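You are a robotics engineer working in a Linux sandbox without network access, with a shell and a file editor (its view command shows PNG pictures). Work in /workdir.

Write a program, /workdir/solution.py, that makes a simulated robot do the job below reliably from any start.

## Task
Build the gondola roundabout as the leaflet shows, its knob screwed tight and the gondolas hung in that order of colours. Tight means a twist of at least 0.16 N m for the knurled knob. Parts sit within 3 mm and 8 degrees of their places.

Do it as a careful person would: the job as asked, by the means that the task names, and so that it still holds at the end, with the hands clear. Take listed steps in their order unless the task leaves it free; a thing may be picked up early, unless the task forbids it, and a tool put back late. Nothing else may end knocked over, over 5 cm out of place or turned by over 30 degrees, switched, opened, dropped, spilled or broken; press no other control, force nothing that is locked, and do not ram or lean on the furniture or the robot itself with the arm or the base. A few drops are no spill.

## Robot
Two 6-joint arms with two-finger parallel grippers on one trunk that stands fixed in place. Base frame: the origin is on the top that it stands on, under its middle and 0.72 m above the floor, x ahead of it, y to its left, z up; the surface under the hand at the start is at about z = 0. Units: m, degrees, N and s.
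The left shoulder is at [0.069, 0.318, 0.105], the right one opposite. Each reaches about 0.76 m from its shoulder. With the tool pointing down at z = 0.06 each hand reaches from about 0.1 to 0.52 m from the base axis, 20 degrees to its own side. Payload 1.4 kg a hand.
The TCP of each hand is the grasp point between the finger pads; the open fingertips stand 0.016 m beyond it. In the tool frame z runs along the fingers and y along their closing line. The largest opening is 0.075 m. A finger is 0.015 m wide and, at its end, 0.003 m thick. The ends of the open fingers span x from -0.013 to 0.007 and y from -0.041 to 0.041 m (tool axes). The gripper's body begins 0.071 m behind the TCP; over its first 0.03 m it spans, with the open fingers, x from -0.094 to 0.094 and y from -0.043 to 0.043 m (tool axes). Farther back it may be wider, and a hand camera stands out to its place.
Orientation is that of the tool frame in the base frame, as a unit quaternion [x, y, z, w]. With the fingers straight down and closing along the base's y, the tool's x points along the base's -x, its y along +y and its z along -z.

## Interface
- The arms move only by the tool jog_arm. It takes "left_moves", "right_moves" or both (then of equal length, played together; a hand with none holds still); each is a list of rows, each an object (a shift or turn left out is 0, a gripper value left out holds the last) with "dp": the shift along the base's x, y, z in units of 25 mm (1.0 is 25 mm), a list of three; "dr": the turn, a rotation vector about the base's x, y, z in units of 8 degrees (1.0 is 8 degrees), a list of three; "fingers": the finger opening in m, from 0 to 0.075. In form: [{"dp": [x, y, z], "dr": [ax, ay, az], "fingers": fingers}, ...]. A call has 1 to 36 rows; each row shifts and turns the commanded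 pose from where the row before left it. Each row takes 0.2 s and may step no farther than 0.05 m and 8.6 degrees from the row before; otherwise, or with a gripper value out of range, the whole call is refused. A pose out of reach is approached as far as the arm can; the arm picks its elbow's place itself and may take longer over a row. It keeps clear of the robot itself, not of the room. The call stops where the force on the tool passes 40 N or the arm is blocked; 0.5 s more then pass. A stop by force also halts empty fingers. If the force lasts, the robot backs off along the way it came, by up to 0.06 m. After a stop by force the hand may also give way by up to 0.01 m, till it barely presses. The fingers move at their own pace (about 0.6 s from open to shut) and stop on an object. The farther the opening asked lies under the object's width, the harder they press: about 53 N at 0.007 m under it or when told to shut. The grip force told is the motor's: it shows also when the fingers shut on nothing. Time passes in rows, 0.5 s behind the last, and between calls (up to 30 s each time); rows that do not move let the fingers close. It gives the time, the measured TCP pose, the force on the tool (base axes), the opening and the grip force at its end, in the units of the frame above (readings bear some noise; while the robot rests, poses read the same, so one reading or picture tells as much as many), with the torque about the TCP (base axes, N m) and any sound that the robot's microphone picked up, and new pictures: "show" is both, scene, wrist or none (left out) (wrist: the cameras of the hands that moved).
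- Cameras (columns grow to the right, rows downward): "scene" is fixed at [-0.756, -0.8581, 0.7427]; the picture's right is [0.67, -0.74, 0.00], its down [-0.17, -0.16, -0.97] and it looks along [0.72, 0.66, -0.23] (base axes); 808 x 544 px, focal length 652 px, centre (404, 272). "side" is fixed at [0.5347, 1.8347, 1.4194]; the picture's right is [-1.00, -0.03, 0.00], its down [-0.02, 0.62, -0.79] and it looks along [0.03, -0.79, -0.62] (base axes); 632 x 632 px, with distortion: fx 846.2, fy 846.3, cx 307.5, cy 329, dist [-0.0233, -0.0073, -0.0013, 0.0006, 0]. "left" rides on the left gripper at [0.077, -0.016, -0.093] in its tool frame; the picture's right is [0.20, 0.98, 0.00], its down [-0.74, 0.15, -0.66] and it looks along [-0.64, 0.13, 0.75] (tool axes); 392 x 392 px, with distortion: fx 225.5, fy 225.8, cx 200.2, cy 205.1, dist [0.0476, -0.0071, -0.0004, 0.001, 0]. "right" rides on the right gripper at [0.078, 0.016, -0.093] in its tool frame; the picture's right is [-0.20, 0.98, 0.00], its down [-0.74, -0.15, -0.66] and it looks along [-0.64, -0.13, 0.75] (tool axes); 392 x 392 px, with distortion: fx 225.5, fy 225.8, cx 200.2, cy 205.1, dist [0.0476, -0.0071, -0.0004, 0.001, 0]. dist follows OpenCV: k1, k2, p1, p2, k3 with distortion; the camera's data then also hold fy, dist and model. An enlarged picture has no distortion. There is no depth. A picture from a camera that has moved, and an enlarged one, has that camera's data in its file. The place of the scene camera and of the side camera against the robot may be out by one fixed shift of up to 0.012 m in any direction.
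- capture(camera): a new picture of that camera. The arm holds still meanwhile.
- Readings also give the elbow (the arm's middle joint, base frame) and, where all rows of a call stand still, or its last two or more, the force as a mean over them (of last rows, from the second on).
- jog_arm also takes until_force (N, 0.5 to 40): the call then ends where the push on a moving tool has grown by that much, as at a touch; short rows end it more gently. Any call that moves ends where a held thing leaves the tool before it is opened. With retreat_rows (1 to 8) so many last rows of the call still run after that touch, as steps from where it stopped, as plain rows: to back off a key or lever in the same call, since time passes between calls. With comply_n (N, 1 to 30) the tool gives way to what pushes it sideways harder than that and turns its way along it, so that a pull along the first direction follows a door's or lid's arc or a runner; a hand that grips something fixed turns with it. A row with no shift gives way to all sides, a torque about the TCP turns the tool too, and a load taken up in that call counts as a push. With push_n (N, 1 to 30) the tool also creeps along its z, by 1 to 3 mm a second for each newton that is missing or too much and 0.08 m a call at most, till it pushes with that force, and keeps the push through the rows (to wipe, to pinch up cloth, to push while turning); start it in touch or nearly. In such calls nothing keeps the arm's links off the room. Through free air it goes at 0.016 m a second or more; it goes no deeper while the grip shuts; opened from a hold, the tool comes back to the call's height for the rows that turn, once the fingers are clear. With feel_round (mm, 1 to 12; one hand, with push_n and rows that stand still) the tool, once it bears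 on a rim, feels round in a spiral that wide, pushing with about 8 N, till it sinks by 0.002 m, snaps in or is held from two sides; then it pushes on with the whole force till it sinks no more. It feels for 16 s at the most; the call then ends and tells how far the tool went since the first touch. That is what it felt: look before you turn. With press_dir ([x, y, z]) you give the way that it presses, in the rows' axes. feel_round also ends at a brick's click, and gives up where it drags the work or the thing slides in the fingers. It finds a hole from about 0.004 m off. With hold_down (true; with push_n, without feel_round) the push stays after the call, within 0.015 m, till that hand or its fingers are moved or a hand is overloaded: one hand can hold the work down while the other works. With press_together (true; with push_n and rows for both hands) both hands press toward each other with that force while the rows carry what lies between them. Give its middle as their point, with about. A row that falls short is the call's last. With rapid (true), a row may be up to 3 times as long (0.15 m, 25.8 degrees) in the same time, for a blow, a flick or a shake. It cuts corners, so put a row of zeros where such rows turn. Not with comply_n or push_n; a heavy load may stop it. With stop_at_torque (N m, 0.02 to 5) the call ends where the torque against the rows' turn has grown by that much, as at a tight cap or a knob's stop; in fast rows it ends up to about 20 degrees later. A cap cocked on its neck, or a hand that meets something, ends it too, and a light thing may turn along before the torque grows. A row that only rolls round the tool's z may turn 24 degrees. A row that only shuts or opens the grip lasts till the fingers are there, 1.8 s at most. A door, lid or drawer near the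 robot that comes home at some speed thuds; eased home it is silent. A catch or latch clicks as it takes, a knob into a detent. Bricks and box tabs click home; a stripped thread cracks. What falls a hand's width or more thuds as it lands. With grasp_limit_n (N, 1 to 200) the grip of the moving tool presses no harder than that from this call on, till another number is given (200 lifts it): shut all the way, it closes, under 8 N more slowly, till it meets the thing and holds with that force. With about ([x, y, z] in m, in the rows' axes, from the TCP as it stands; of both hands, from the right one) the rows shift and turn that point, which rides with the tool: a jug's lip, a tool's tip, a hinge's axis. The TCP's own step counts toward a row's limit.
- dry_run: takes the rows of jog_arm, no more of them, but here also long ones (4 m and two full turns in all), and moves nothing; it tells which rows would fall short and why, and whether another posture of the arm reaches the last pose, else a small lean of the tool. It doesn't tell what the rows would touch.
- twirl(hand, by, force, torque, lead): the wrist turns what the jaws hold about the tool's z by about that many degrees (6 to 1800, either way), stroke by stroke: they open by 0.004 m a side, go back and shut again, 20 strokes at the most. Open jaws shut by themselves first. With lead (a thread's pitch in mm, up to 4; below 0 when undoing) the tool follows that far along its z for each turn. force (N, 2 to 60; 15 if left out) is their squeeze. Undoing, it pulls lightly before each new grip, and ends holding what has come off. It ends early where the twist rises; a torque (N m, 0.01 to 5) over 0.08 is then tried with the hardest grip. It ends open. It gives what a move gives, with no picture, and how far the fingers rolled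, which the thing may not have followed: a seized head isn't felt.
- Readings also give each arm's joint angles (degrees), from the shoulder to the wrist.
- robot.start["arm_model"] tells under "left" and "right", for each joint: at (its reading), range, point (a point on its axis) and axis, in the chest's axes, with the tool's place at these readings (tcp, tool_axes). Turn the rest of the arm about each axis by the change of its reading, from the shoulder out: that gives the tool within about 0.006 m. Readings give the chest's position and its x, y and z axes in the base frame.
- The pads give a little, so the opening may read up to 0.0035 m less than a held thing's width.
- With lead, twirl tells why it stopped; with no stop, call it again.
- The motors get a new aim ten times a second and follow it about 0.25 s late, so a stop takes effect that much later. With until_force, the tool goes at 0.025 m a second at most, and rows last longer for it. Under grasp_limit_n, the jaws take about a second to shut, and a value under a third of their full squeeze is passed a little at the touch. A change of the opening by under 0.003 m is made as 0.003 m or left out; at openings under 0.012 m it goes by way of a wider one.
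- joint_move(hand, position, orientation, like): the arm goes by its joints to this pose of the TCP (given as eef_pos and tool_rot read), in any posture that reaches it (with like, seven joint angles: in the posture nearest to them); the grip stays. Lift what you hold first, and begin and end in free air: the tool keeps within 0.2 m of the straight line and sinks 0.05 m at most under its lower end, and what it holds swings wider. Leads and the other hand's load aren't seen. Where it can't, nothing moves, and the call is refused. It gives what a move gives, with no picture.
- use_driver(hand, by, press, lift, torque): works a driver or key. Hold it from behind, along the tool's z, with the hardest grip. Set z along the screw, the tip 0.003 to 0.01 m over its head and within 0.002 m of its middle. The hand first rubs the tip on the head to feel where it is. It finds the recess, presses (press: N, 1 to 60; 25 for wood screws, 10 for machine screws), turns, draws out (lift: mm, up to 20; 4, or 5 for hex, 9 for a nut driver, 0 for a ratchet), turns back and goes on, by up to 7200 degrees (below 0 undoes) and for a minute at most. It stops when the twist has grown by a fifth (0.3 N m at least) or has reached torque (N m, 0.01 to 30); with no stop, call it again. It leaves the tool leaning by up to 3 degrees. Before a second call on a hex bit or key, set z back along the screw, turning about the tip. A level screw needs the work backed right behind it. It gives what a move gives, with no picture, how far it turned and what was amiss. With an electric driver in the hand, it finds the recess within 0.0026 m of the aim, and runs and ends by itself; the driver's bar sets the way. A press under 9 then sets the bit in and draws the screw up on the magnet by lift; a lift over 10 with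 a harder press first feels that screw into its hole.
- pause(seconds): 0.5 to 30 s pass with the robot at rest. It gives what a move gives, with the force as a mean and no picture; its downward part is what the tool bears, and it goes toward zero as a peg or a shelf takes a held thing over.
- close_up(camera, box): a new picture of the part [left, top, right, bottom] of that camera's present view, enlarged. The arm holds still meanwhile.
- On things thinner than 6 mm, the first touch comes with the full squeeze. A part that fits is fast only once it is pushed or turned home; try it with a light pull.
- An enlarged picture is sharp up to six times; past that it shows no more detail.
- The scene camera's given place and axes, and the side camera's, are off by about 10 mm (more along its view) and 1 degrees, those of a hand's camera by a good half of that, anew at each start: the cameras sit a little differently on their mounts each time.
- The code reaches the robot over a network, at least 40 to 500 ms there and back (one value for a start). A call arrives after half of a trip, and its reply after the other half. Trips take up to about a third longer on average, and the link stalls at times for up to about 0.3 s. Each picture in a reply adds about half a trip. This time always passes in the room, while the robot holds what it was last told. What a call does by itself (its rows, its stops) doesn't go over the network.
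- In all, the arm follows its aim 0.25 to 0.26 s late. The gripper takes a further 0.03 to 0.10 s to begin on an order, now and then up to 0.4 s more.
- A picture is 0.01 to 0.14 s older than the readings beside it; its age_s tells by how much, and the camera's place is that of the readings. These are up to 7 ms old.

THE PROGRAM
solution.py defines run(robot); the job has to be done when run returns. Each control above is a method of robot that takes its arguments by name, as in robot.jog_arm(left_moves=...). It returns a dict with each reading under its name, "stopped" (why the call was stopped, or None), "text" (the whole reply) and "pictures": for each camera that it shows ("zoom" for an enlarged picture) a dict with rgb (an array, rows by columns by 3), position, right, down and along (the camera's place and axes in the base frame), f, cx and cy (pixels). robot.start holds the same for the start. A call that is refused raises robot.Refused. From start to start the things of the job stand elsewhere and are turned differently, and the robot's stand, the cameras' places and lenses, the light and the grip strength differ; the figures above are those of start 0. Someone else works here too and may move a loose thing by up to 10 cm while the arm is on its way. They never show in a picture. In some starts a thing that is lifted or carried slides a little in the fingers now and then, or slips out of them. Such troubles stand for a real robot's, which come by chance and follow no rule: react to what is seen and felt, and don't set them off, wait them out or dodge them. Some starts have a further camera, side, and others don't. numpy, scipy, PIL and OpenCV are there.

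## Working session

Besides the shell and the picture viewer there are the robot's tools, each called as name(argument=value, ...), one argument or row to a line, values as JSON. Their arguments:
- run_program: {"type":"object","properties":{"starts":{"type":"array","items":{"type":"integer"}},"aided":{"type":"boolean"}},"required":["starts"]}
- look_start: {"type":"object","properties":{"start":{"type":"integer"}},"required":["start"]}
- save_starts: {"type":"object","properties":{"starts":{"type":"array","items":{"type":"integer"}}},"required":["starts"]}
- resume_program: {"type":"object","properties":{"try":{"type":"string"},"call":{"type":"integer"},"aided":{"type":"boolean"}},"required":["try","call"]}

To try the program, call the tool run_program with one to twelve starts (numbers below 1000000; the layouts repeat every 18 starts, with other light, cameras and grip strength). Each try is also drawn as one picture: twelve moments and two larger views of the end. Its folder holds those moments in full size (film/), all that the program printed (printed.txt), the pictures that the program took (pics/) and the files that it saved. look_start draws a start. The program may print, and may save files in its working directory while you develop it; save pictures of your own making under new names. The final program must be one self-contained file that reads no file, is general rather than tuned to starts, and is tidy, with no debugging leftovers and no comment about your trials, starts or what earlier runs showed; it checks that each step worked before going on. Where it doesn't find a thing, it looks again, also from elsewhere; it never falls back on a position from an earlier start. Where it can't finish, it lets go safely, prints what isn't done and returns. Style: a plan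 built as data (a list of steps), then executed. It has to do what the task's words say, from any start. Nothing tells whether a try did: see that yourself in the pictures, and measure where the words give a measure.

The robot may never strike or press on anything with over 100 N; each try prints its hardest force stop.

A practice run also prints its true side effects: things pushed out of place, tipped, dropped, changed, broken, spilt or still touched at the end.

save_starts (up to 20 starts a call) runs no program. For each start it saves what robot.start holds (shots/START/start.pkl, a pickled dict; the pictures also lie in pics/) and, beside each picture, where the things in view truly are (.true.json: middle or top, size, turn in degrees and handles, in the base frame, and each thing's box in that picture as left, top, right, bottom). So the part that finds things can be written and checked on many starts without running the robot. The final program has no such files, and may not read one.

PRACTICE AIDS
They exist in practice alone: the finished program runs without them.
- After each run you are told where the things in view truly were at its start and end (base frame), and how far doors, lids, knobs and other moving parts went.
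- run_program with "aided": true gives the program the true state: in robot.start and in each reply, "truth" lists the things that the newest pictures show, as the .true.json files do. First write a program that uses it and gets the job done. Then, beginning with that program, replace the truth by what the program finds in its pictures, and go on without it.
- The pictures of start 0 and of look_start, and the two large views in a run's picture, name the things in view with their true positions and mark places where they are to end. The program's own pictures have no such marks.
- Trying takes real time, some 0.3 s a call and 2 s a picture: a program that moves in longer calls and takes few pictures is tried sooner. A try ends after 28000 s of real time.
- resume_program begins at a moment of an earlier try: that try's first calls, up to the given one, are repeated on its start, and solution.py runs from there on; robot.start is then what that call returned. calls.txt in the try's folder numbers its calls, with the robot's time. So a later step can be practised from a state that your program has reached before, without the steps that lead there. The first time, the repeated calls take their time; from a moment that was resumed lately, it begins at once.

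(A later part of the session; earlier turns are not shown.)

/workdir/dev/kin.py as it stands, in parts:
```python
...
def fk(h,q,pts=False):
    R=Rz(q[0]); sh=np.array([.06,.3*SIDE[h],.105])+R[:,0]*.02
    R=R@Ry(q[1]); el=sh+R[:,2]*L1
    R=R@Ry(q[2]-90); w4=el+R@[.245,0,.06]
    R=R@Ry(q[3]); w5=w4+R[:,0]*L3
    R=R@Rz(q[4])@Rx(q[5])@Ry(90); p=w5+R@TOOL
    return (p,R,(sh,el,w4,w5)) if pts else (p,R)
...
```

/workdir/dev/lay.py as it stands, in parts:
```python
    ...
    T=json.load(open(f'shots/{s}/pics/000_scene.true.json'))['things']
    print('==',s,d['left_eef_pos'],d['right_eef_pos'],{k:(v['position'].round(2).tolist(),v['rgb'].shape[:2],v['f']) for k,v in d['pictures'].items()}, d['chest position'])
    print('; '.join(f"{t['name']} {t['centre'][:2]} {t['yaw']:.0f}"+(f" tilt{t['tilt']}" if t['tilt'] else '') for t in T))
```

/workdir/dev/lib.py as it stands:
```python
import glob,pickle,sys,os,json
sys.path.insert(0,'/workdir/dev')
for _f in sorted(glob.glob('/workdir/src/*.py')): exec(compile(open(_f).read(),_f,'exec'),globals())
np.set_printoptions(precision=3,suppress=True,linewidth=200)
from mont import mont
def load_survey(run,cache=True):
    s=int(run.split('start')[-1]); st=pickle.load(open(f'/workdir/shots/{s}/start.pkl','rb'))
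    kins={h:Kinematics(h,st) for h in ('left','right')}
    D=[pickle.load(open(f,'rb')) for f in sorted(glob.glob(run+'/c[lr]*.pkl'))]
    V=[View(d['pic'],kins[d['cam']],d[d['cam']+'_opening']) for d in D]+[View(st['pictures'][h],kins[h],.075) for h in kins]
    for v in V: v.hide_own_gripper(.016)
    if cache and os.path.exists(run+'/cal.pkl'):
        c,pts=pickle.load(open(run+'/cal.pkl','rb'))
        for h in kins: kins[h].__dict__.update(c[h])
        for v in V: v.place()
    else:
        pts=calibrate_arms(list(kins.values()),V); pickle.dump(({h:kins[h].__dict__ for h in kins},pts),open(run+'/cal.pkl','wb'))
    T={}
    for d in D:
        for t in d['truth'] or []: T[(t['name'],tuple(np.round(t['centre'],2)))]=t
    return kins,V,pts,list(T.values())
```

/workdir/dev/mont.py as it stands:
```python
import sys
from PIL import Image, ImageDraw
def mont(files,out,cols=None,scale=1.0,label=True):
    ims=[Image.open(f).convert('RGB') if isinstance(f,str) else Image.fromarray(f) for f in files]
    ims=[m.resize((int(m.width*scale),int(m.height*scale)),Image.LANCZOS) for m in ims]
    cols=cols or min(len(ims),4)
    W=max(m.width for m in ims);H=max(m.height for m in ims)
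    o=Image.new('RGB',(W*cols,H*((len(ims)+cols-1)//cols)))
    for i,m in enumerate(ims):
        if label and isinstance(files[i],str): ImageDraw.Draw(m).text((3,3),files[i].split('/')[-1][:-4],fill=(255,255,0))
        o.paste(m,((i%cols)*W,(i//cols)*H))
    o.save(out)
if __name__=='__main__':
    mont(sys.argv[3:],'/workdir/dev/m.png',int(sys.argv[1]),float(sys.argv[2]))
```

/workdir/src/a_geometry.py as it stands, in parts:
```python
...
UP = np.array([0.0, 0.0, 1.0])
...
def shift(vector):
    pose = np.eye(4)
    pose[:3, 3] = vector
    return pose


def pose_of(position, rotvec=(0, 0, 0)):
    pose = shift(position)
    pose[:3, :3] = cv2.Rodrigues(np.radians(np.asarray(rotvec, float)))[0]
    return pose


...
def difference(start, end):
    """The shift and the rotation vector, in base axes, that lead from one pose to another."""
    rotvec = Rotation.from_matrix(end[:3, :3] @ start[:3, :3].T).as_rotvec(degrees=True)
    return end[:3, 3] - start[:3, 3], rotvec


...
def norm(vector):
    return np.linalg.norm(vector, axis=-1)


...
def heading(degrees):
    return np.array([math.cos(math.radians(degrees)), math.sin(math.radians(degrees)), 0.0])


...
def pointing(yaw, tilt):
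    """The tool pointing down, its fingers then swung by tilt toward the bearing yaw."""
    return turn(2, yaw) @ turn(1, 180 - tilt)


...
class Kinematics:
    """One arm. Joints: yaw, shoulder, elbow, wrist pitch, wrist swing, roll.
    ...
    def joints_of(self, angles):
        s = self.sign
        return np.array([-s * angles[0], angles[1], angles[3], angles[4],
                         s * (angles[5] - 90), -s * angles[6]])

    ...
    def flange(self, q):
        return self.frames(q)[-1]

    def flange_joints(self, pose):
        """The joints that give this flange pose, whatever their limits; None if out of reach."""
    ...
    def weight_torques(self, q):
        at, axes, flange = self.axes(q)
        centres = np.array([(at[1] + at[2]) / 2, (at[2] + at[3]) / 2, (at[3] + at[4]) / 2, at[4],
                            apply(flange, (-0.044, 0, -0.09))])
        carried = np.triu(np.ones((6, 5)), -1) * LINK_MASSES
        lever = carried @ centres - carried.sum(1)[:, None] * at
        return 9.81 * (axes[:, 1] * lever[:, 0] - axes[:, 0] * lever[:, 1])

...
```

View /workdir/dev/m.png

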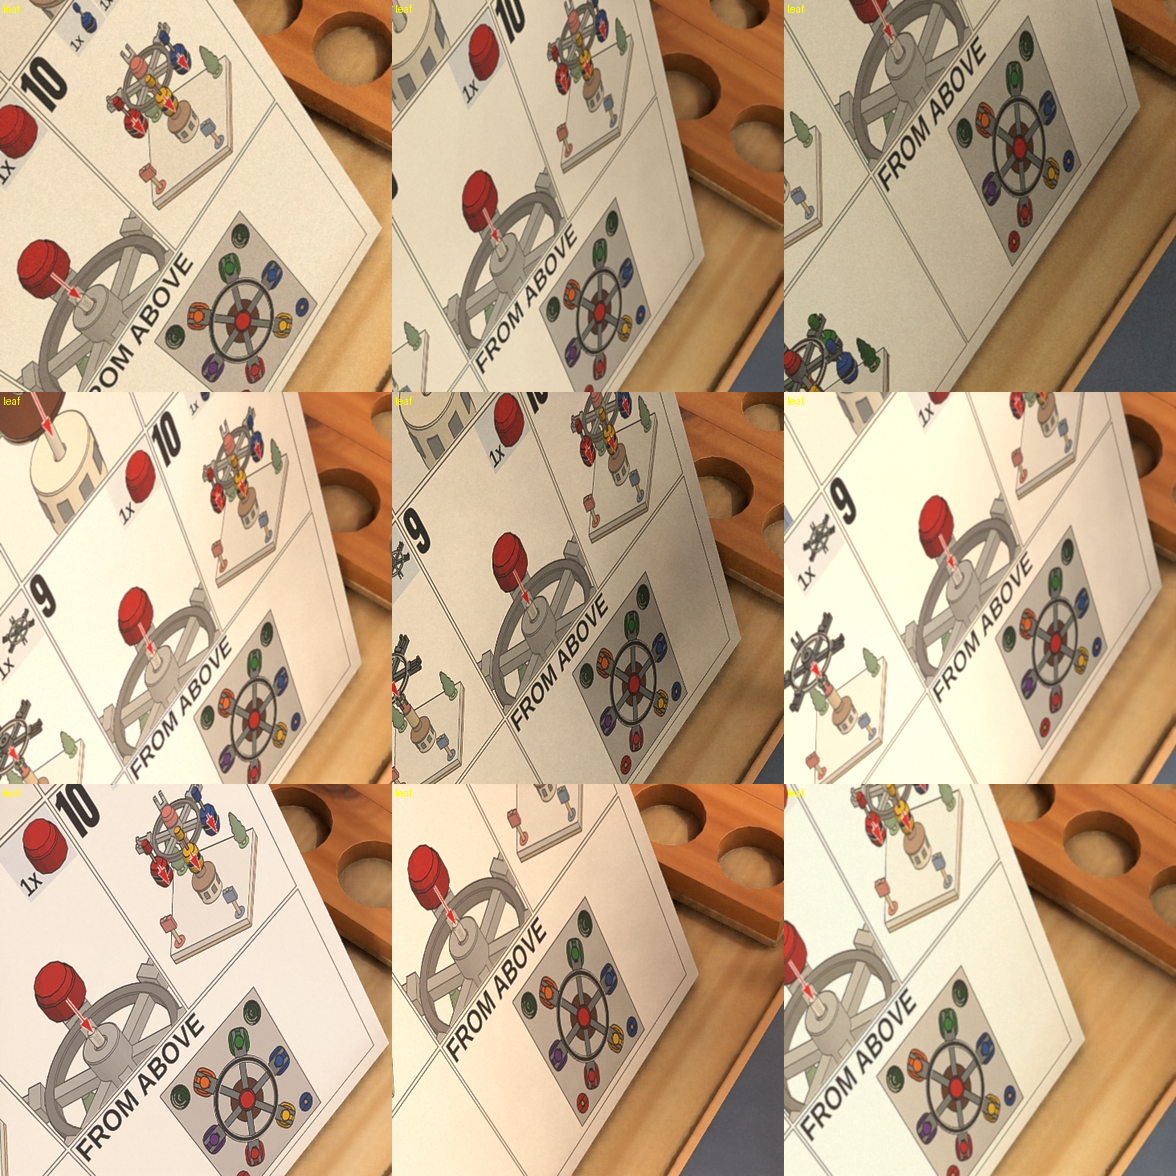

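```bash
cd /workdir && python3 dev/mont.py 8 0.6 runs/008_start[0-3]/f[lr]*.png && python3 - <<'E'
import sys; sys.path.insert(0,'dev')
from lib import *
for s in range(9):
    st=pickle.load(open(f'/workdir/shots/{s}/start.pkl','rb'))
    for h in ('left','right'):
        k=Kinematics(h,st);P=st['pictures'][h]
        print(s,h,(k.told_mount[:3,3]*1000).round(1),Rotation.from_matrix(k.told_mount[:3,:3]).as_rotvec(degrees=True).round(1),P['f'],P['fy'],P['cx'],P['cy'],P['dist'],P['rgb'].shape)
E
```

```text
0 left [ 77.7 -14.8 -93.4] [-34.4 -27.9  74.7] 225.5 225.8 200.2 205.1 [ 0.048 -0.007 -0.     0.001  0.   ] (392, 392, 3)
0 right [ 77.6  16.3 -92.8] [-29.5 -36.2  96.9] 225.5 225.8 200.2 205.1 [ 0.048 -0.007 -0.     0.001  0.   ] (392, 392, 3)
1 left [ 77.7 -14.9 -93.3] [-34.4 -27.9  74.7] 225.5 225.8 200.2 205.1 [ 0.048 -0.007 -0.     0.001  0.   ] (392, 392, 3)
1 right [ 77.7  16.4 -92.9] [-29.5 -36.1  96.9] 225.5 225.8 200.2 205.1 [ 0.048 -0.007 -0.     0.001  0.   ] (392, 392, 3)
2 left [ 77.4 -14.8 -93.6] [-34.4 -27.9  74.6] 225.5 225.8 200.2 205.1 [ 0.048 -0.007 -0.     0.001  0.   ] (392, 392, 3)
2 right [ 77.3  16.1 -93.1] [-29.5 -36.1  96.8] 225.5 225.8 200.2 205.1 [ 0.048 -0.007 -0.     0.001  0.   ] (392, 392, 3)
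3 left [ 77.5 -14.8 -93. ] [-34.4 -28.   74.8] 225.5 225.8 200.2 205.1 [ 0.048 -0.007 -0.     0.001  0.   ] (392, 392, 3)
3 right [ 77.4  16.3 -92.9] [-29.5 -36.2  96.9] 225.5 225.8 200.2 205.1 [ 0.048 -0.007 -0.     0.001  0.   ] (392, 392, 3)
4 left [ 77.4 -14.8 -93.5] [-34.4 -28.   74.7] 225.5 225.8 200.2 205.1 [ 0.048 -0.007 -0.     0.001  0.   ] (392, 392, 3)
4 right [ 76.4  15.9 -92. ] [-29.5 -36.2  96.9] 225.5 225.8 200.2 205.1 [ 0.048 -0.007 -0.     0.001  0.   ] (392, 392, 3)
5 left [ 77.7 -14.8 -93.4] [-34.3 -28.   74.6] 225.5 225.8 200.2 205.1 [ 0.048 -0.007 -0.     0.001  0.   ] (392, 392, 3)
5 right [ 77.4  16.1 -92.9] [-29.4 -36.3  96.8] 225.5 225.8 200.2 205.1 [ 0.048 -0.007 -0.     0.001  0.   ] (392, 392, 3)
6 left [ 77.9 -14.5 -93.3] [-34.4 -28.   74.7] 225.5 225.8 200.2 205.1 [ 0.048 -0.007 -0.     0.001  0.   ] (392, 392, 3)
6 right [ 77.6  16.4 -93. ] [-29.6 -36.3  96.8] 225.5 225.8 200.2 205.1 [ 0.048 -0.007 -0.     0.001  0.   ] (392, 392, 3)
7 left [ 77.9 -14.9 -93.5] [-34.4 -27.9  74.7] 225.5 225.8 200.2 205.1 [ 0.048 -0.007 -0.     0.001  0.   ] (392, 392, 3)
7 right [ 77.7  16.2 -92.9] [-29.5 -36.1  96.8] 225.5 225.8 200.2 205.1 [ 0.048 -0.007 -0.     0.001  0.   ] (392, 392, 3)
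8 left [ 77.8 -14.9 -93.4] [-34.4 -28.   74.7] 225.5 225.8 200.2 205.1 [ 0.048 -0.007 -0.     0.001  0.   ] (392, 392, 3)
8 right [ 78.7  16.4 -92.2] [-29.6 -36.2  96.8] 225.5 225.8 200.2 205.1 [ 0.048 -0.007 -0.     0.001  0.   ] (392, 392, 3)
```

View /workdir/dev/m.png

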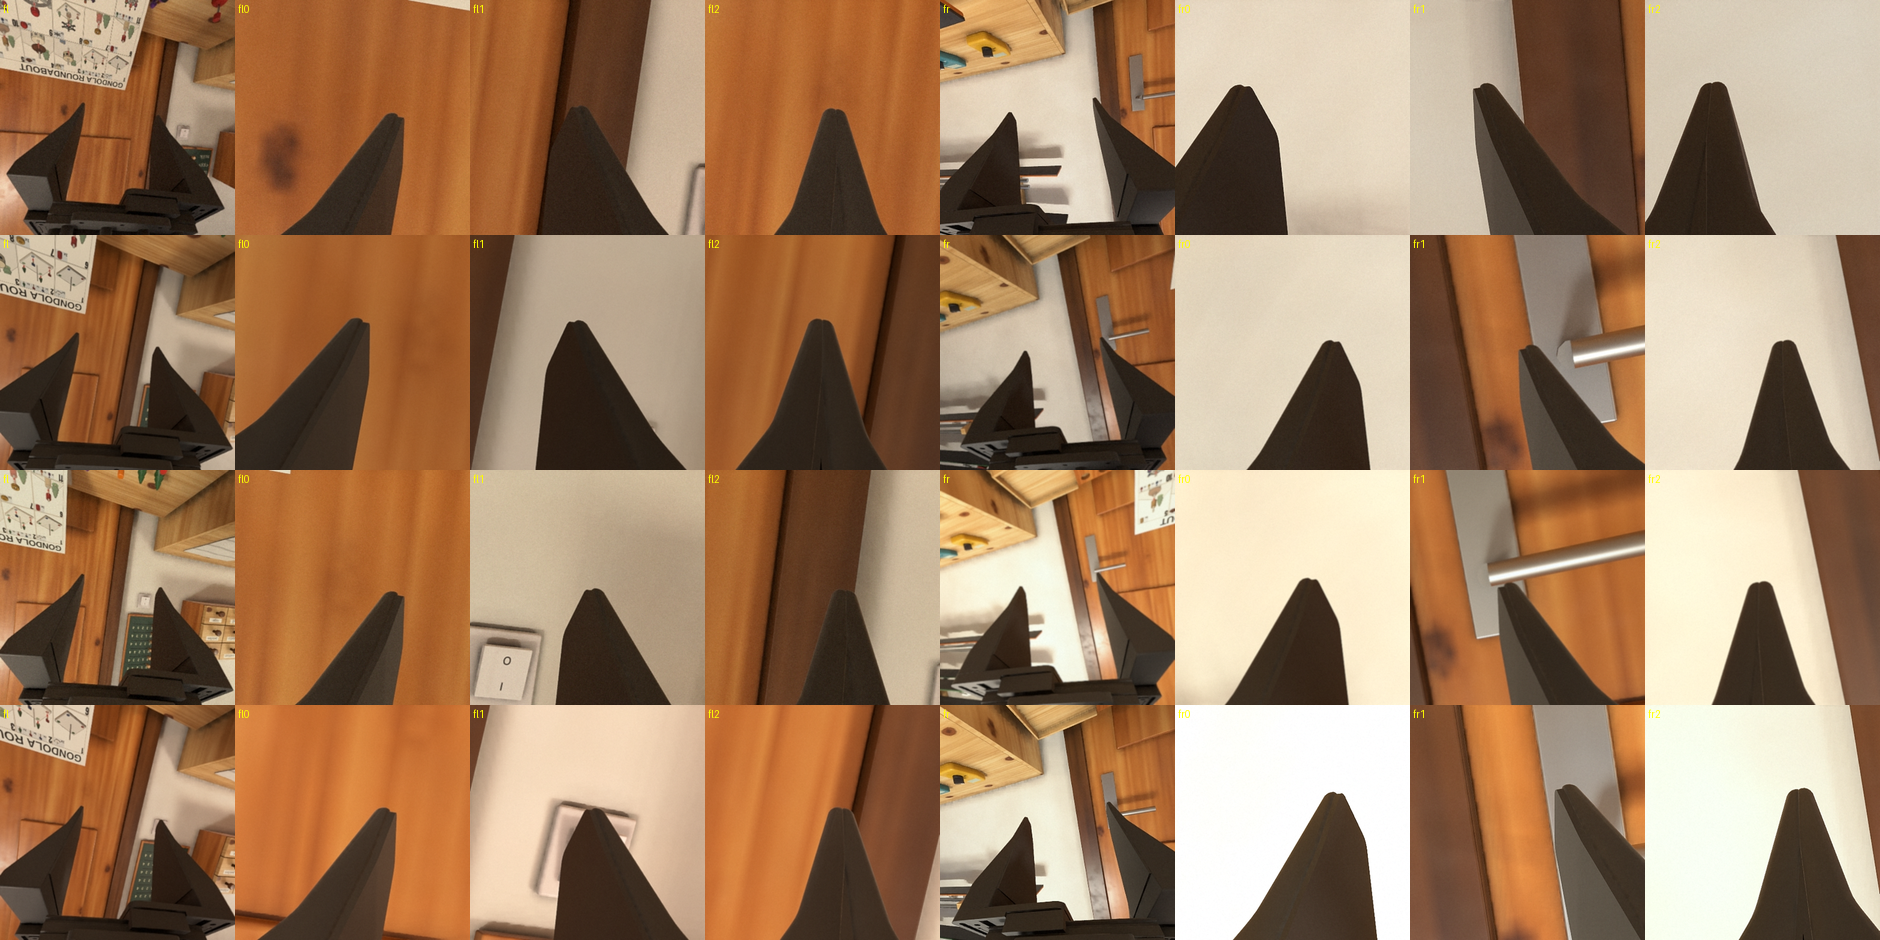

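```bash
cd /workdir && python3 - <<'E'
import sys; sys.path.insert(0,'dev')
from lib import *
d=pickle.load(open('runs/009_start0/mast.pkl','rb'))
print({k:v for k,v in d.items() if k.startswith('left')}); print({k:v for k,v in d['pic'].items() if k!='rgb'})
import matplotlib
E
python3 - <<'E'
import sys; sys.path.insert(0,'/workdir/dev')
from lib import *
img=np.full((8*150,6*310,3),255,np.uint8);row=0
for s in (2,4):
    st=pickle.load(open(f'/workdir/shots/{s}/start.pkl','rb'))
    K={h:Kinematics(h,st) for h in ('left','right')}
    L=pickle.load(open(f'/workdir/runs/009_start{s}/fric.pkl','rb'))
    for g in range(4):
        G=L[g*54:(g+1)*54];a=G[0][0]
        C=np.array([x[1] for x in G])
        M=np.array([K[a].flange_joints(pose_of(x[2][a+'_eef_pos'],Rotation.from_quat(x[2][a+'_tool_rot']).as_rotvec(degrees=True))) for x in G])
        out=[]
        for j in range(6):
            x=C[1:,j]-M[:-1,j];y=M[1:,j]-M[:-1,j]
            r=least_squares(lambda p:np.maximum(x-p[0],0)+np.minimum(x-p[1],0)-y,[.5,-.5])
            out.append(f'{r.x[0]:.2f}/{r.x[1]:.2f} s{r.fun.std():.2f}')
            o=np.array([155+310*j,75+150*row])
            cv2.line(img,tuple(o-[150,0]),tuple(o+[150,0]),(200,200,200));cv2.line(img,tuple(o-[0,70]),tuple(o+[0,70]),(200,200,200))
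            for u,v,e in zip(x,x-y,G[1:]): cv2.circle(img,(int(o[0]+u*30),int(o[1]-v*45)),2,(255,0,0) if e[3] else (0,0,0),-1)
        print(s,a,out,K[a].weight_torques(M[0]).round(1));row+=1
from PIL import Image;Image.fromarray(img).save('/workdir/dev/m.png')
E
```

```text
{'left_eef_pos': [0.2941, 0.3355, 0.2266], 'left_tool_rot': [0.005, 0.966, 0.006, 0.259], 'left_contact_force': [0.3, 0.8, 0.4], 'left_mean force': [0.59, 0.74, 0.82], 'left_torque': [0.01, 0.02, 0.01], 'left_opening': 0.0, 'left_gripper_force': 40.8, 'left_joint angles': [-10.1, -20.9, 0.0, 100.0, 71.2, 85.5, -9.4], 'left_elbow': [-0.013, 0.2869, 0.352], "left joints allow a turn about the tool's z of": [110.0, -140.0]}
{'position': array([0.18 , 0.321, 0.268]), 'right': array([-0.169,  0.982, -0.088]), 'down': array([0.312, 0.138, 0.94 ]), 'along': array([ 0.935,  0.131, -0.33 ]), 'f': 1213.9, 'cx': 124.6, 'cy': 497.8, 'age_s': 0.023}
2 left ['0.30/-0.32 s0.10', '0.42/-0.83 s0.18', '0.77/-0.95 s0.18', '1.04/-1.02 s0.16', '0.42/-0.65 s0.14', '0.69/-0.65 s0.13'] [0.  3.7 5.3 0.7 0.  0. ]
2 left ['0.21/-0.37 s0.14', '0.28/-0.94 s0.15', '0.87/-0.95 s0.14', '1.08/-0.90 s0.19', '0.66/-0.60 s0.16', '0.70/-0.66 s0.17'] [ 0.   3.2  5.6  0.6 -0.1  0. ]
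2 right ['0.49/-0.15 s0.10', '1.09/-1.27 s0.14', '0.59/-1.05 s0.23', '0.89/-0.90 s0.19', '0.63/-0.93 s0.14', '0.77/-0.56 s0.14'] [ 0.   9.1  5.7  0.6  0.  -0. ]
2 right ['0.69/-0.11 s0.13', '0.96/-0.53 s0.13', '0.36/-1.36 s0.15', '0.65/-0.61 s0.16', '0.82/-0.79 s0.10', '0.80/-0.53 s0.13'] [ 0.   4.6  5.  -0.1  0.  -0. ]
4 left ['0.32/-0.39 s0.16', '0.48/-0.68 s0.20', '0.50/-1.11 s0.21', '1.14/-0.90 s0.20', '0.48/-0.77 s0.14', '0.60/-0.80 s0.15'] [0.  3.7 5.3 0.7 0.  0. ]
4 left ['0.21/-0.39 s0.17', '0.18/-0.90 s0.18', '0.79/-1.00 s0.20', '0.98/-0.80 s0.22', '0.75/-0.62 s0.17', '0.67/-0.81 s0.19'] [ 0.   3.2  5.6  0.5 -0.1  0. ]
4 right ['0.51/-0.16 s0.14', '1.11/-1.47 s0.17', '0.77/-0.95 s0.33', '0.81/-1.06 s0.17', '0.35/-0.84 s0.14', '0.85/-0.66 s0.11'] [ 0.   9.1  5.7  0.6  0.  -0. ]
4 right ['0.56/-0.18 s0.13', '0.75/-0.70 s0.14', '0.42/-1.14 s0.19', '0.73/-0.76 s0.15', '0.59/-0.67 s0.12', '0.87/-0.70 s0.13'] [ 0.   4.6  5.  -0.1  0.  -0. ]Traceback (most recent call last):
  File "<stdin>", line 5, in <module>
ModuleNotFoundError: No module named 'matplotlib'
```

View /workdir/dev/m.png

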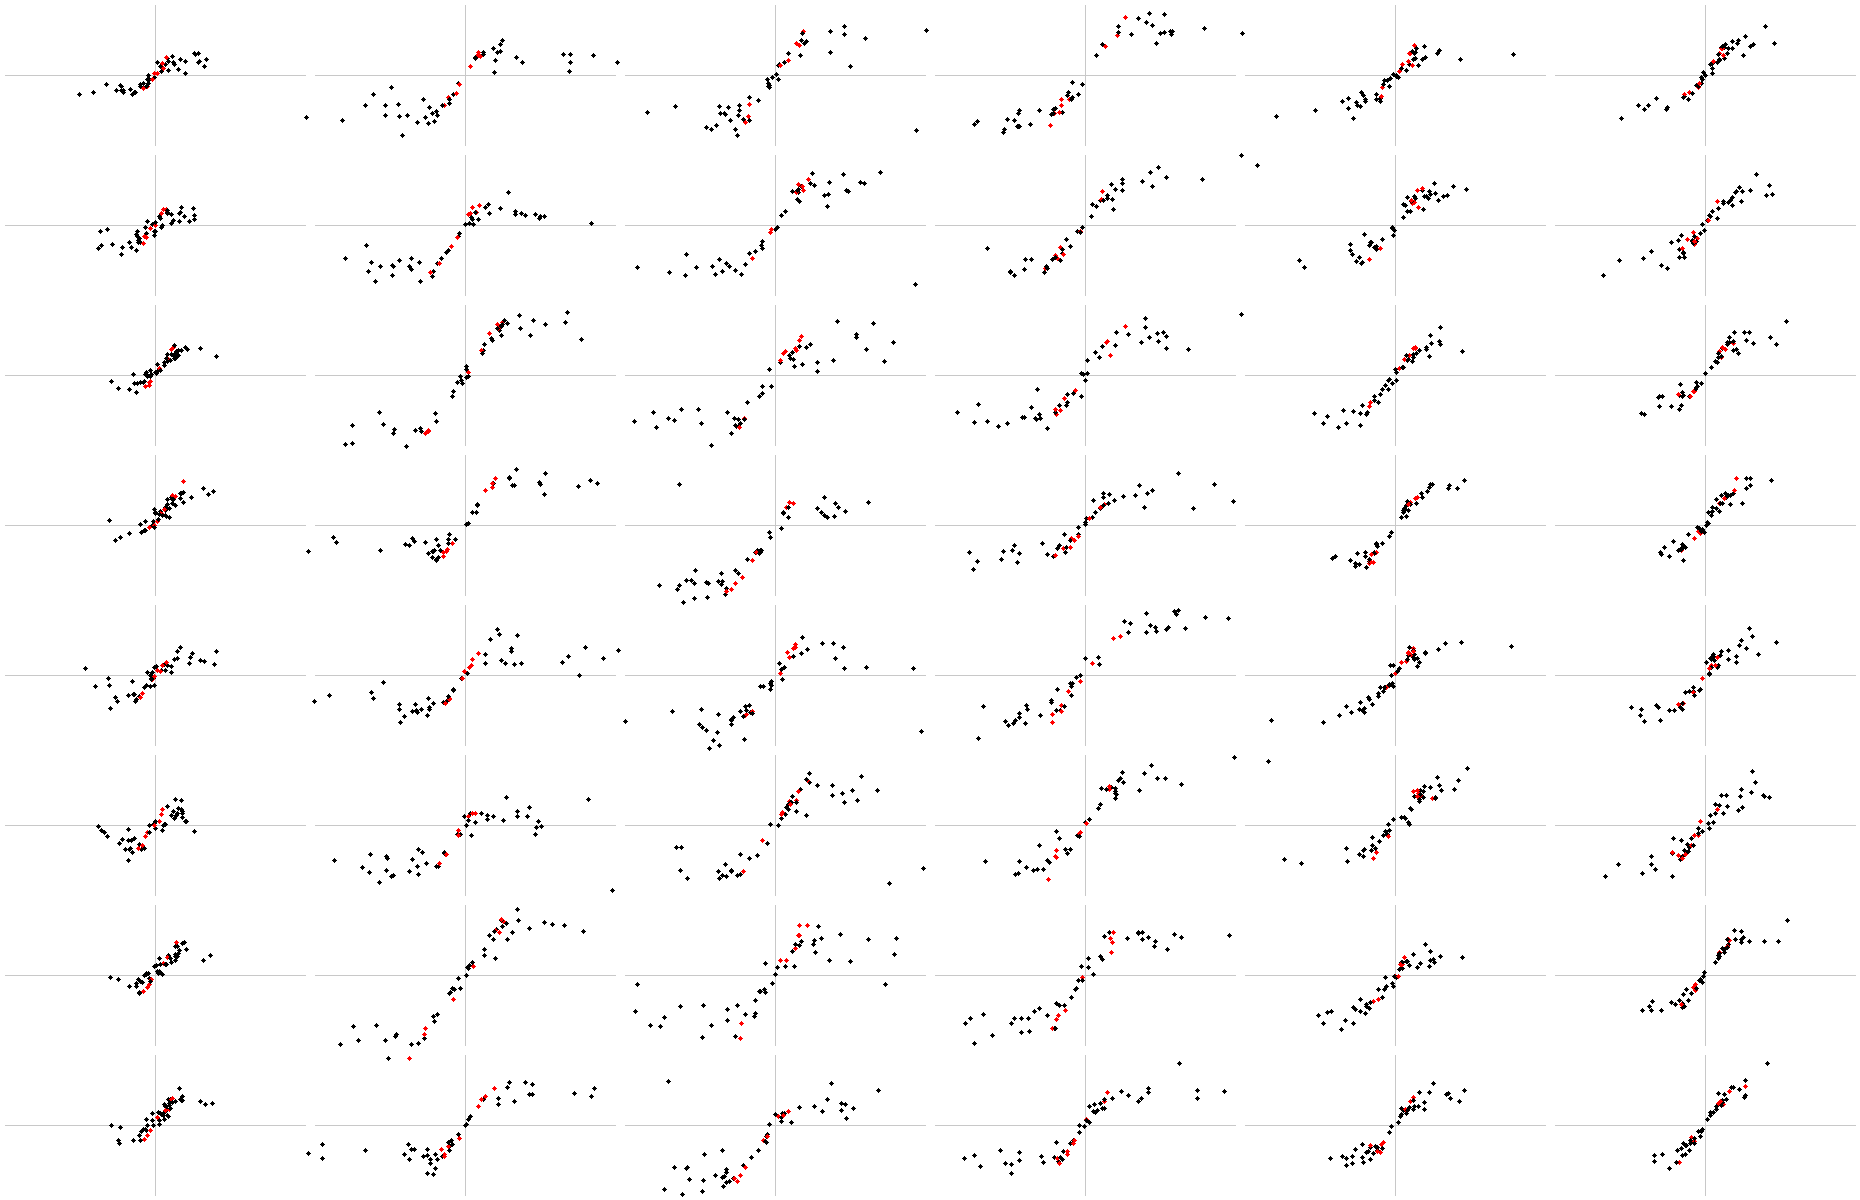

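```bash
cd /workdir && python3 - <<'E'
import sys; sys.path.insert(0,'/workdir/dev')
from lib import *
d=pickle.load(open('runs/009_start0/mast.pkl','rb'));print(d['pic']['position'].tolist(),d['pic']['right'].tolist())
img=np.full((4*300,6*310,3),255,np.uint8);row=0
for s in (2,):
    st=pickle.load(open(f'/workdir/shots/{s}/start.pkl','rb'))
    K={h:Kinematics(h,st) for h in ('left','right')}
    L=pickle.load(open(f'/workdir/runs/009_start{s}/fric.pkl','rb'))
    for g in range(4):
        G=L[g*54:(g+1)*54];a=G[0][0]
        C=np.array([x[1] for x in G])
        P=[pose_of(x[2][a+'_eef_pos'],Rotation.from_quat(x[2][a+'_tool_rot']).as_rotvec(degrees=True)) for x in G]
        M=np.array([K[a].joints_of(x[2][a+'_joint angles']) for x in G])
        D=np.array([np.concatenate(difference(K[a].flange(m),p)) for m,p in zip(M,P)])*[1e3,1e3,1e3,1,1,1]
        print('pose - fk(joints)',D.mean(0),D.std(0))
        out=[]
        for j in range(6):
            x=C[1:,j]-M[:-1,j];y=M[1:,j]-M[:-1,j]
            r=least_squares(lambda p:np.maximum(x-p[0],0)+np.minimum(x-p[1],0)-y,[.5,-.5])
            out.append(f'{r.x[0]:.2f}/{r.x[1]:.2f} s{r.fun.std():.2f}')
            o=np.array([155+310*j,150+300*row])
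            cv2.line(img,tuple(o-[150,0]),tuple(o+[150,0]),(200,200,200));cv2.line(img,tuple(o-[0,140]),tuple(o+[0,140]),(200,200,200));cv2.line(img,tuple(o+[-75,150]),tuple(o+[75,-150]),(200,200,255))
            for u,v,e in zip(x,x-y,G[1:]): cv2.circle(img,(int(o[0]+np.clip(u*50,-150,150)),int(o[1]-v*100)),2,(255,0,0) if e[3] else (0,0,0),-1)
        print(s,a,out,K[a].weight_torques(M[0]).round(1));row+=1
        print([ (np.round((P[i][:3,3]-P[i-1][:3,3])*1e3,1)).tolist() for i in range(len(G)) if G[i][3]])
from PIL import Image;Image.fromarray(img).save('/workdir/dev/m.png')
E
```

```text
[0.1801, 0.3208, 0.2684] [-0.1689, 0.9818, -0.0876]
pose - fk(joints) [ 0.351 -0.087  0.053 -0.002  0.017 -0.004] [0.201 0.201 0.204 0.048 0.064 0.063]
2 left ['0.24/-0.35 s0.10', '0.52/-0.74 s0.17', '0.69/-1.05 s0.18', '1.06/-1.01 s0.16', '0.45/-0.66 s0.13', '0.62/-0.69 s0.12'] [0.  3.7 5.3 0.7 0.  0. ]
[[0.1, -0.3, 0.0], [-1.1, -0.2, -0.6], [0.0, 0.2, 0.0], [0.7, 0.0, 0.6], [0.5, 0.0, 0.1], [0.5, -0.1, 0.1], [1.2, 0.9, -0.1], [-0.6, 0.0, -0.3], [-0.7, 1.2, -1.0]]
pose - fk(joints) [ 0.262  0.05   0.098  0.004 -0.011  0.001] [0.206 0.162 0.24  0.059 0.06  0.053]
2 left ['0.19/-0.38 s0.14', '0.33/-0.88 s0.15', '0.81/-1.00 s0.13', '1.01/-0.90 s0.19', '0.66/-0.59 s0.14', '0.67/-0.70 s0.16'] [ 0.   3.2  5.6  0.6 -0.1  0. ]
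[[1.0, 0.6, 0.0], [0.5, 0.9, 0.3], [0.0, 0.1, 0.0], [0.9, -0.1, -0.5], [-0.1, 0.2, 0.0], [1.1, 0.8, 0.5], [0.1, -0.1, 0.0], [-0.5, 0.6, -0.2], [0.0, 0.1, 0.0]]
pose - fk(joints) [ 0.301 -0.155  0.074  0.004  0.011 -0.009] [0.215 0.234 0.298 0.048 0.072 0.061]
2 right ['0.47/-0.16 s0.10', '1.19/-1.21 s0.14', '0.49/-1.19 s0.22', '0.90/-0.83 s0.18', '0.64/-0.88 s0.13', '0.74/-0.57 s0.13'] [ 0.   9.1  5.7  0.6  0.  -0. ]
[[-0.2, 0.1, -0.7], [0.7, 0.4, 0.3], [-0.3, -0.4, 0.5], [-0.3, -0.1, -0.1], [-0.1, 0.0, -0.2], [-1.5, -0.2, -0.2], [1.3, 0.1, 0.5], [0.1, 0.2, 0.1], [0.0, -0.1, 0.1]]
pose - fk(joints) [ 0.3   -0.023  0.045  0.018 -0.025  0.001] [0.192 0.168 0.159 0.052 0.065 0.053]
2 right ['0.66/-0.15 s0.12', '0.99/-0.51 s0.12', '0.33/-1.42 s0.13', '0.62/-0.62 s0.16', '0.78/-0.78 s0.10', '0.77/-0.56 s0.12'] [ 0.   4.6  5.  -0.1  0.  -0. ]
[[0.9, 0.3, -0.1], [0.0, 0.0, 0.0], [0.8, 0.4, -0.5], [0.6, 0.1, 0.0], [-1.1, -0.4, -0.3], [0.0, -0.1, 0.4], [-0.7, -0.2, 0.4], [0.0, 0.0, 0.0], [0.4, 0.1, 0.2]]
```

View /workdir/dev/m.png

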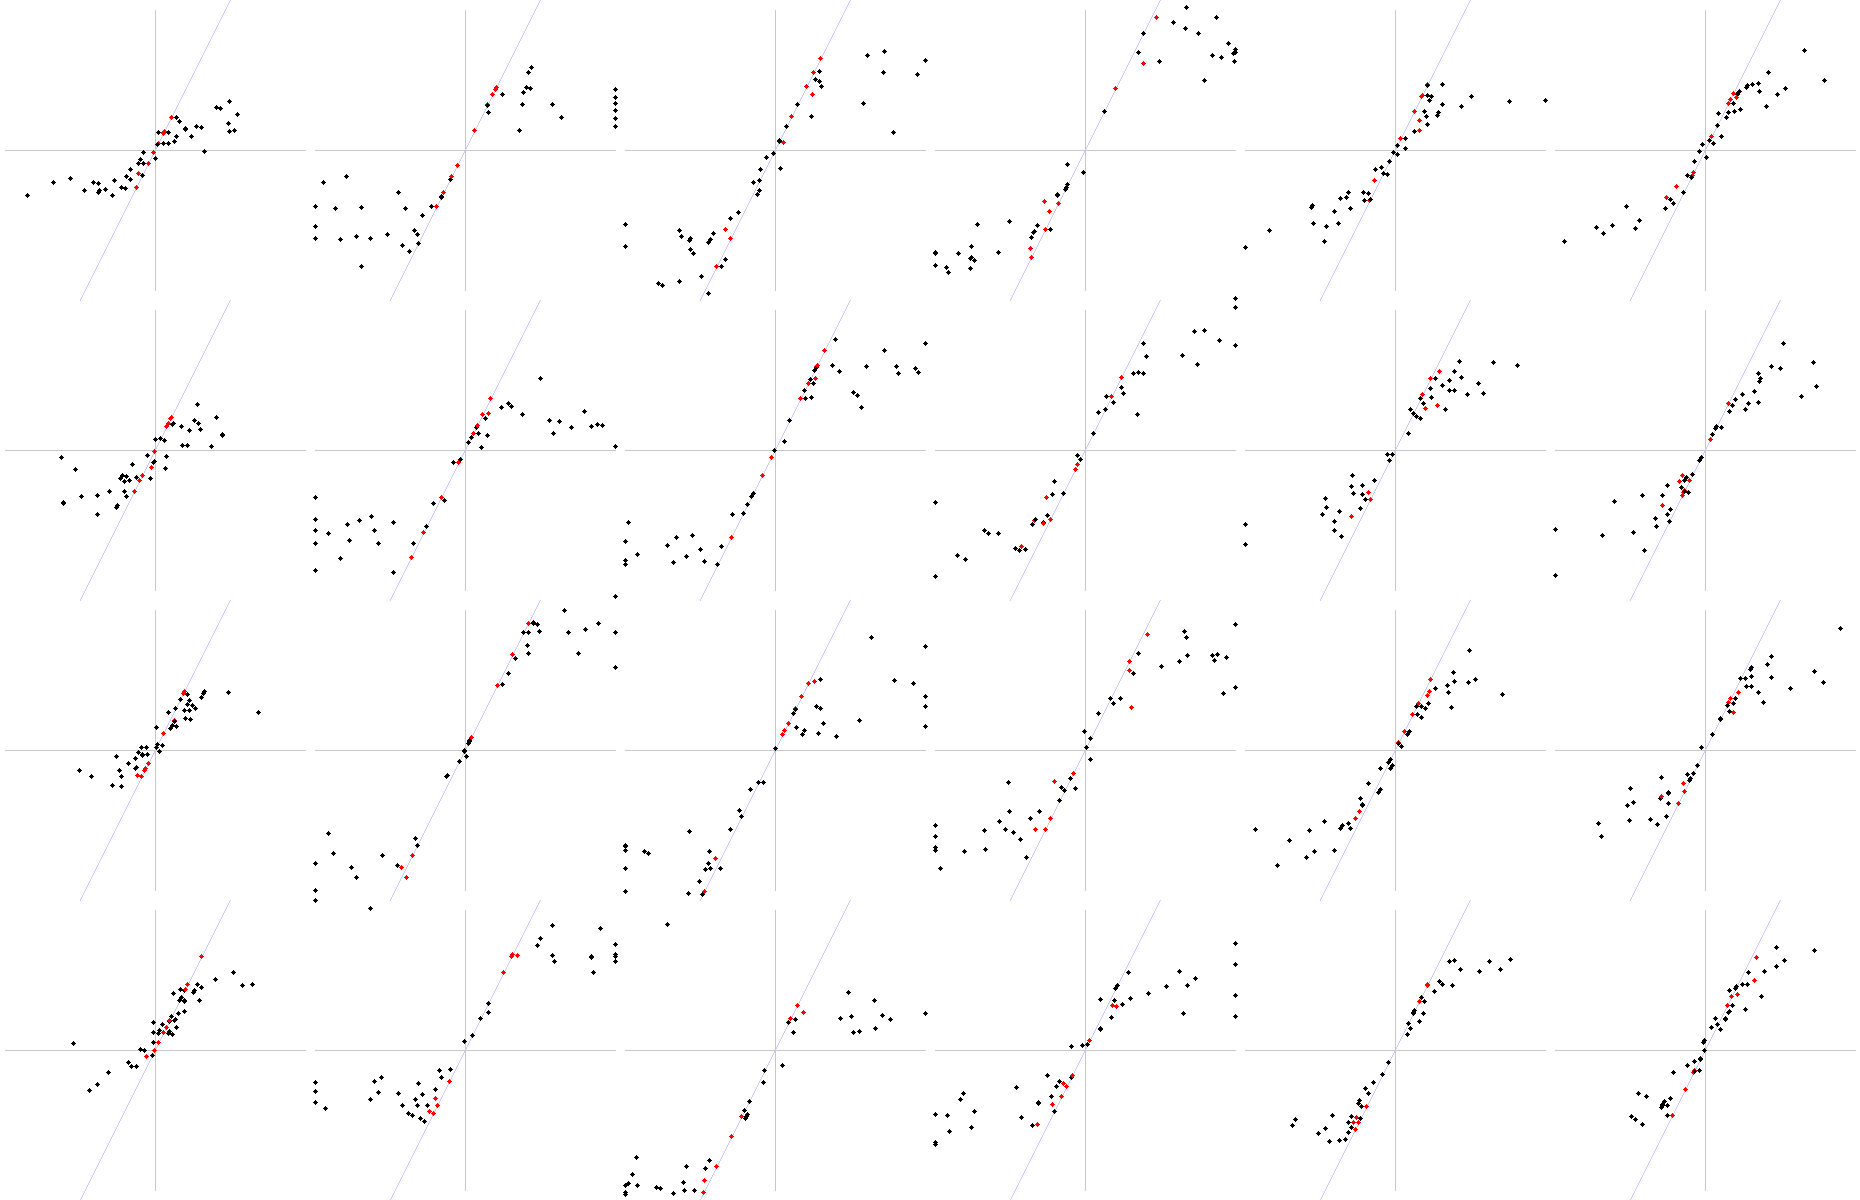

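```bash
cd /workdir && cat > dev/x1.py <<'E'
import pickle,sys,time
def run(robot):
    sys.stdout=open('log.txt','w')
    try: print(len(pickle.load(open('/workdir/shots/0/start.pkl','rb'))),'can read')
    except Exception as e: print('cannot read',e)
    import os;print(os.getcwd(),os.cpu_count())
    S=int(np.argmin(norm(np.array(KEYS)-np.r_[robot.start['left_eef_pos'],robot.start['right_eef_pos']])))
    a='left';K=Kinematics(a,robot.start);st={'cmd':pose_of(robot.start[a+'_eef_pos'],Rotation.from_quat(robot.start[a+'_tool_rot']).as_rotvec(degrees=True))};L=[]
    def play(qs,tag,**k):
        rows=[]
        for q in qs:
            P=K.flange(q);dp,dr=difference(st['cmd'],P);st['cmd']=P;rows.append({'dp':(dp/.025).tolist(),'dr':(dr/8).tolist()})
        for i in range(0,len(rows),36): r=robot.jog_arm(left_moves=rows[i:i+36],**k)
        L.append((tag,np.array(qs[-1]),{k:v for k,v in r.items() if k.startswith(a) or k=='time_s'}));return K.joints_of(r[a+'_joint angles'])
    def wait(t,tag):
        r=robot.pause(seconds=t);L.append((tag,L[-1][1],{k:v for k,v in r.items() if k.startswith(a) or k=='time_s'}))
    def go(q):
        q0=K.flange_joints(st['cmd']);n=int(np.abs(q-q0).sum()/5)+2;return play(list(np.linspace(q0,q,n)[1:]),'go')
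    q=K.flange_joints(st['cmd']);go(np.array([q[0],0,62,80,0,q[5]]))
    Q=K.flange_joints(shift(K.foot*[1,1,0]+heading(40)*.26+UP*.22)@pointing(40,28));go(Q)
    rng=np.random.default_rng(S);B=np.array([.35,.7,.95,1.05,.6,.7])
    if S==0:
        for j in (0,1,2,3,4):
            for v in np.r_[np.arange(1,17),np.arange(15,-17,-1)]*.13*B[j]: play([Q+np.eye(6)[j]*v],('stair',j,v))
            play([Q+np.eye(6)[j]*B[j]],'c');play([Q],'c')
    if S==1:
        for hold,n in ((1,14),(2,10)):
            for i in range(25):
                q=Q+rng.normal(0,.5,6);play([q+B*amp*(-1)**k for k,amp in enumerate(np.linspace(1.6,.6,n)) for _ in range(hold)]+[q],('dither',hold))
    if S==2:
        for rep in range(2):
          for amp in (1.,1.2,1.4,1.7,2.,2.5):
            for s in (1,1,1,1,-1,-1,-1,-1):
                for sel in ([1,0,0,1,0,0],[0,1,0,0,1,0],[0,0,1,0,0,1]) if rep==0 else ([1]*6,):
                    m=K.joints_of(L[-1][2][a+'_joint angles']);play([m+s*amp*B*sel,m],('pulse',amp*s,sel))
    if S==3:
        for i in range(14):
            q=Q+rng.normal(0,2,6);m=play([q],('move',i%2))
            if i%2: play([m],'relax')
            for t in (.5,.5,1,2,4): wait(t,('wait',t))
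            for k in range(3): play([L[-1][1]],'still')
    pickle.dump(L,open('x.pkl','wb'));sys.stdout.flush()
E
python3 - <<'E'
import pickle
K=[]
for s in range(18):
    st=pickle.load(open(f'/workdir/shots/{s}/start.pkl','rb'));K.append(list(st['left_eef_pos'])+list(st['right_eef_pos']))
open('/workdir/dev/keys.py','w').write('KEYS='+repr(K)+'\n')
print(K[:4])
E
cat src/a_geometry.py dev/keys.py dev/x1.py > solution.py
```

```text
[[0.1867, 0.6298, 0.1095, 0.3981, -0.295, 0.1215], [0.1909, 0.6283, 0.1094, 0.3973, -0.2949, 0.1217], [0.2232, 0.5058, 0.1131, 0.397, -0.2942, 0.1214], [0.1884, 0.6274, 0.114, 0.3982, -0.2941, 0.1212]]
```

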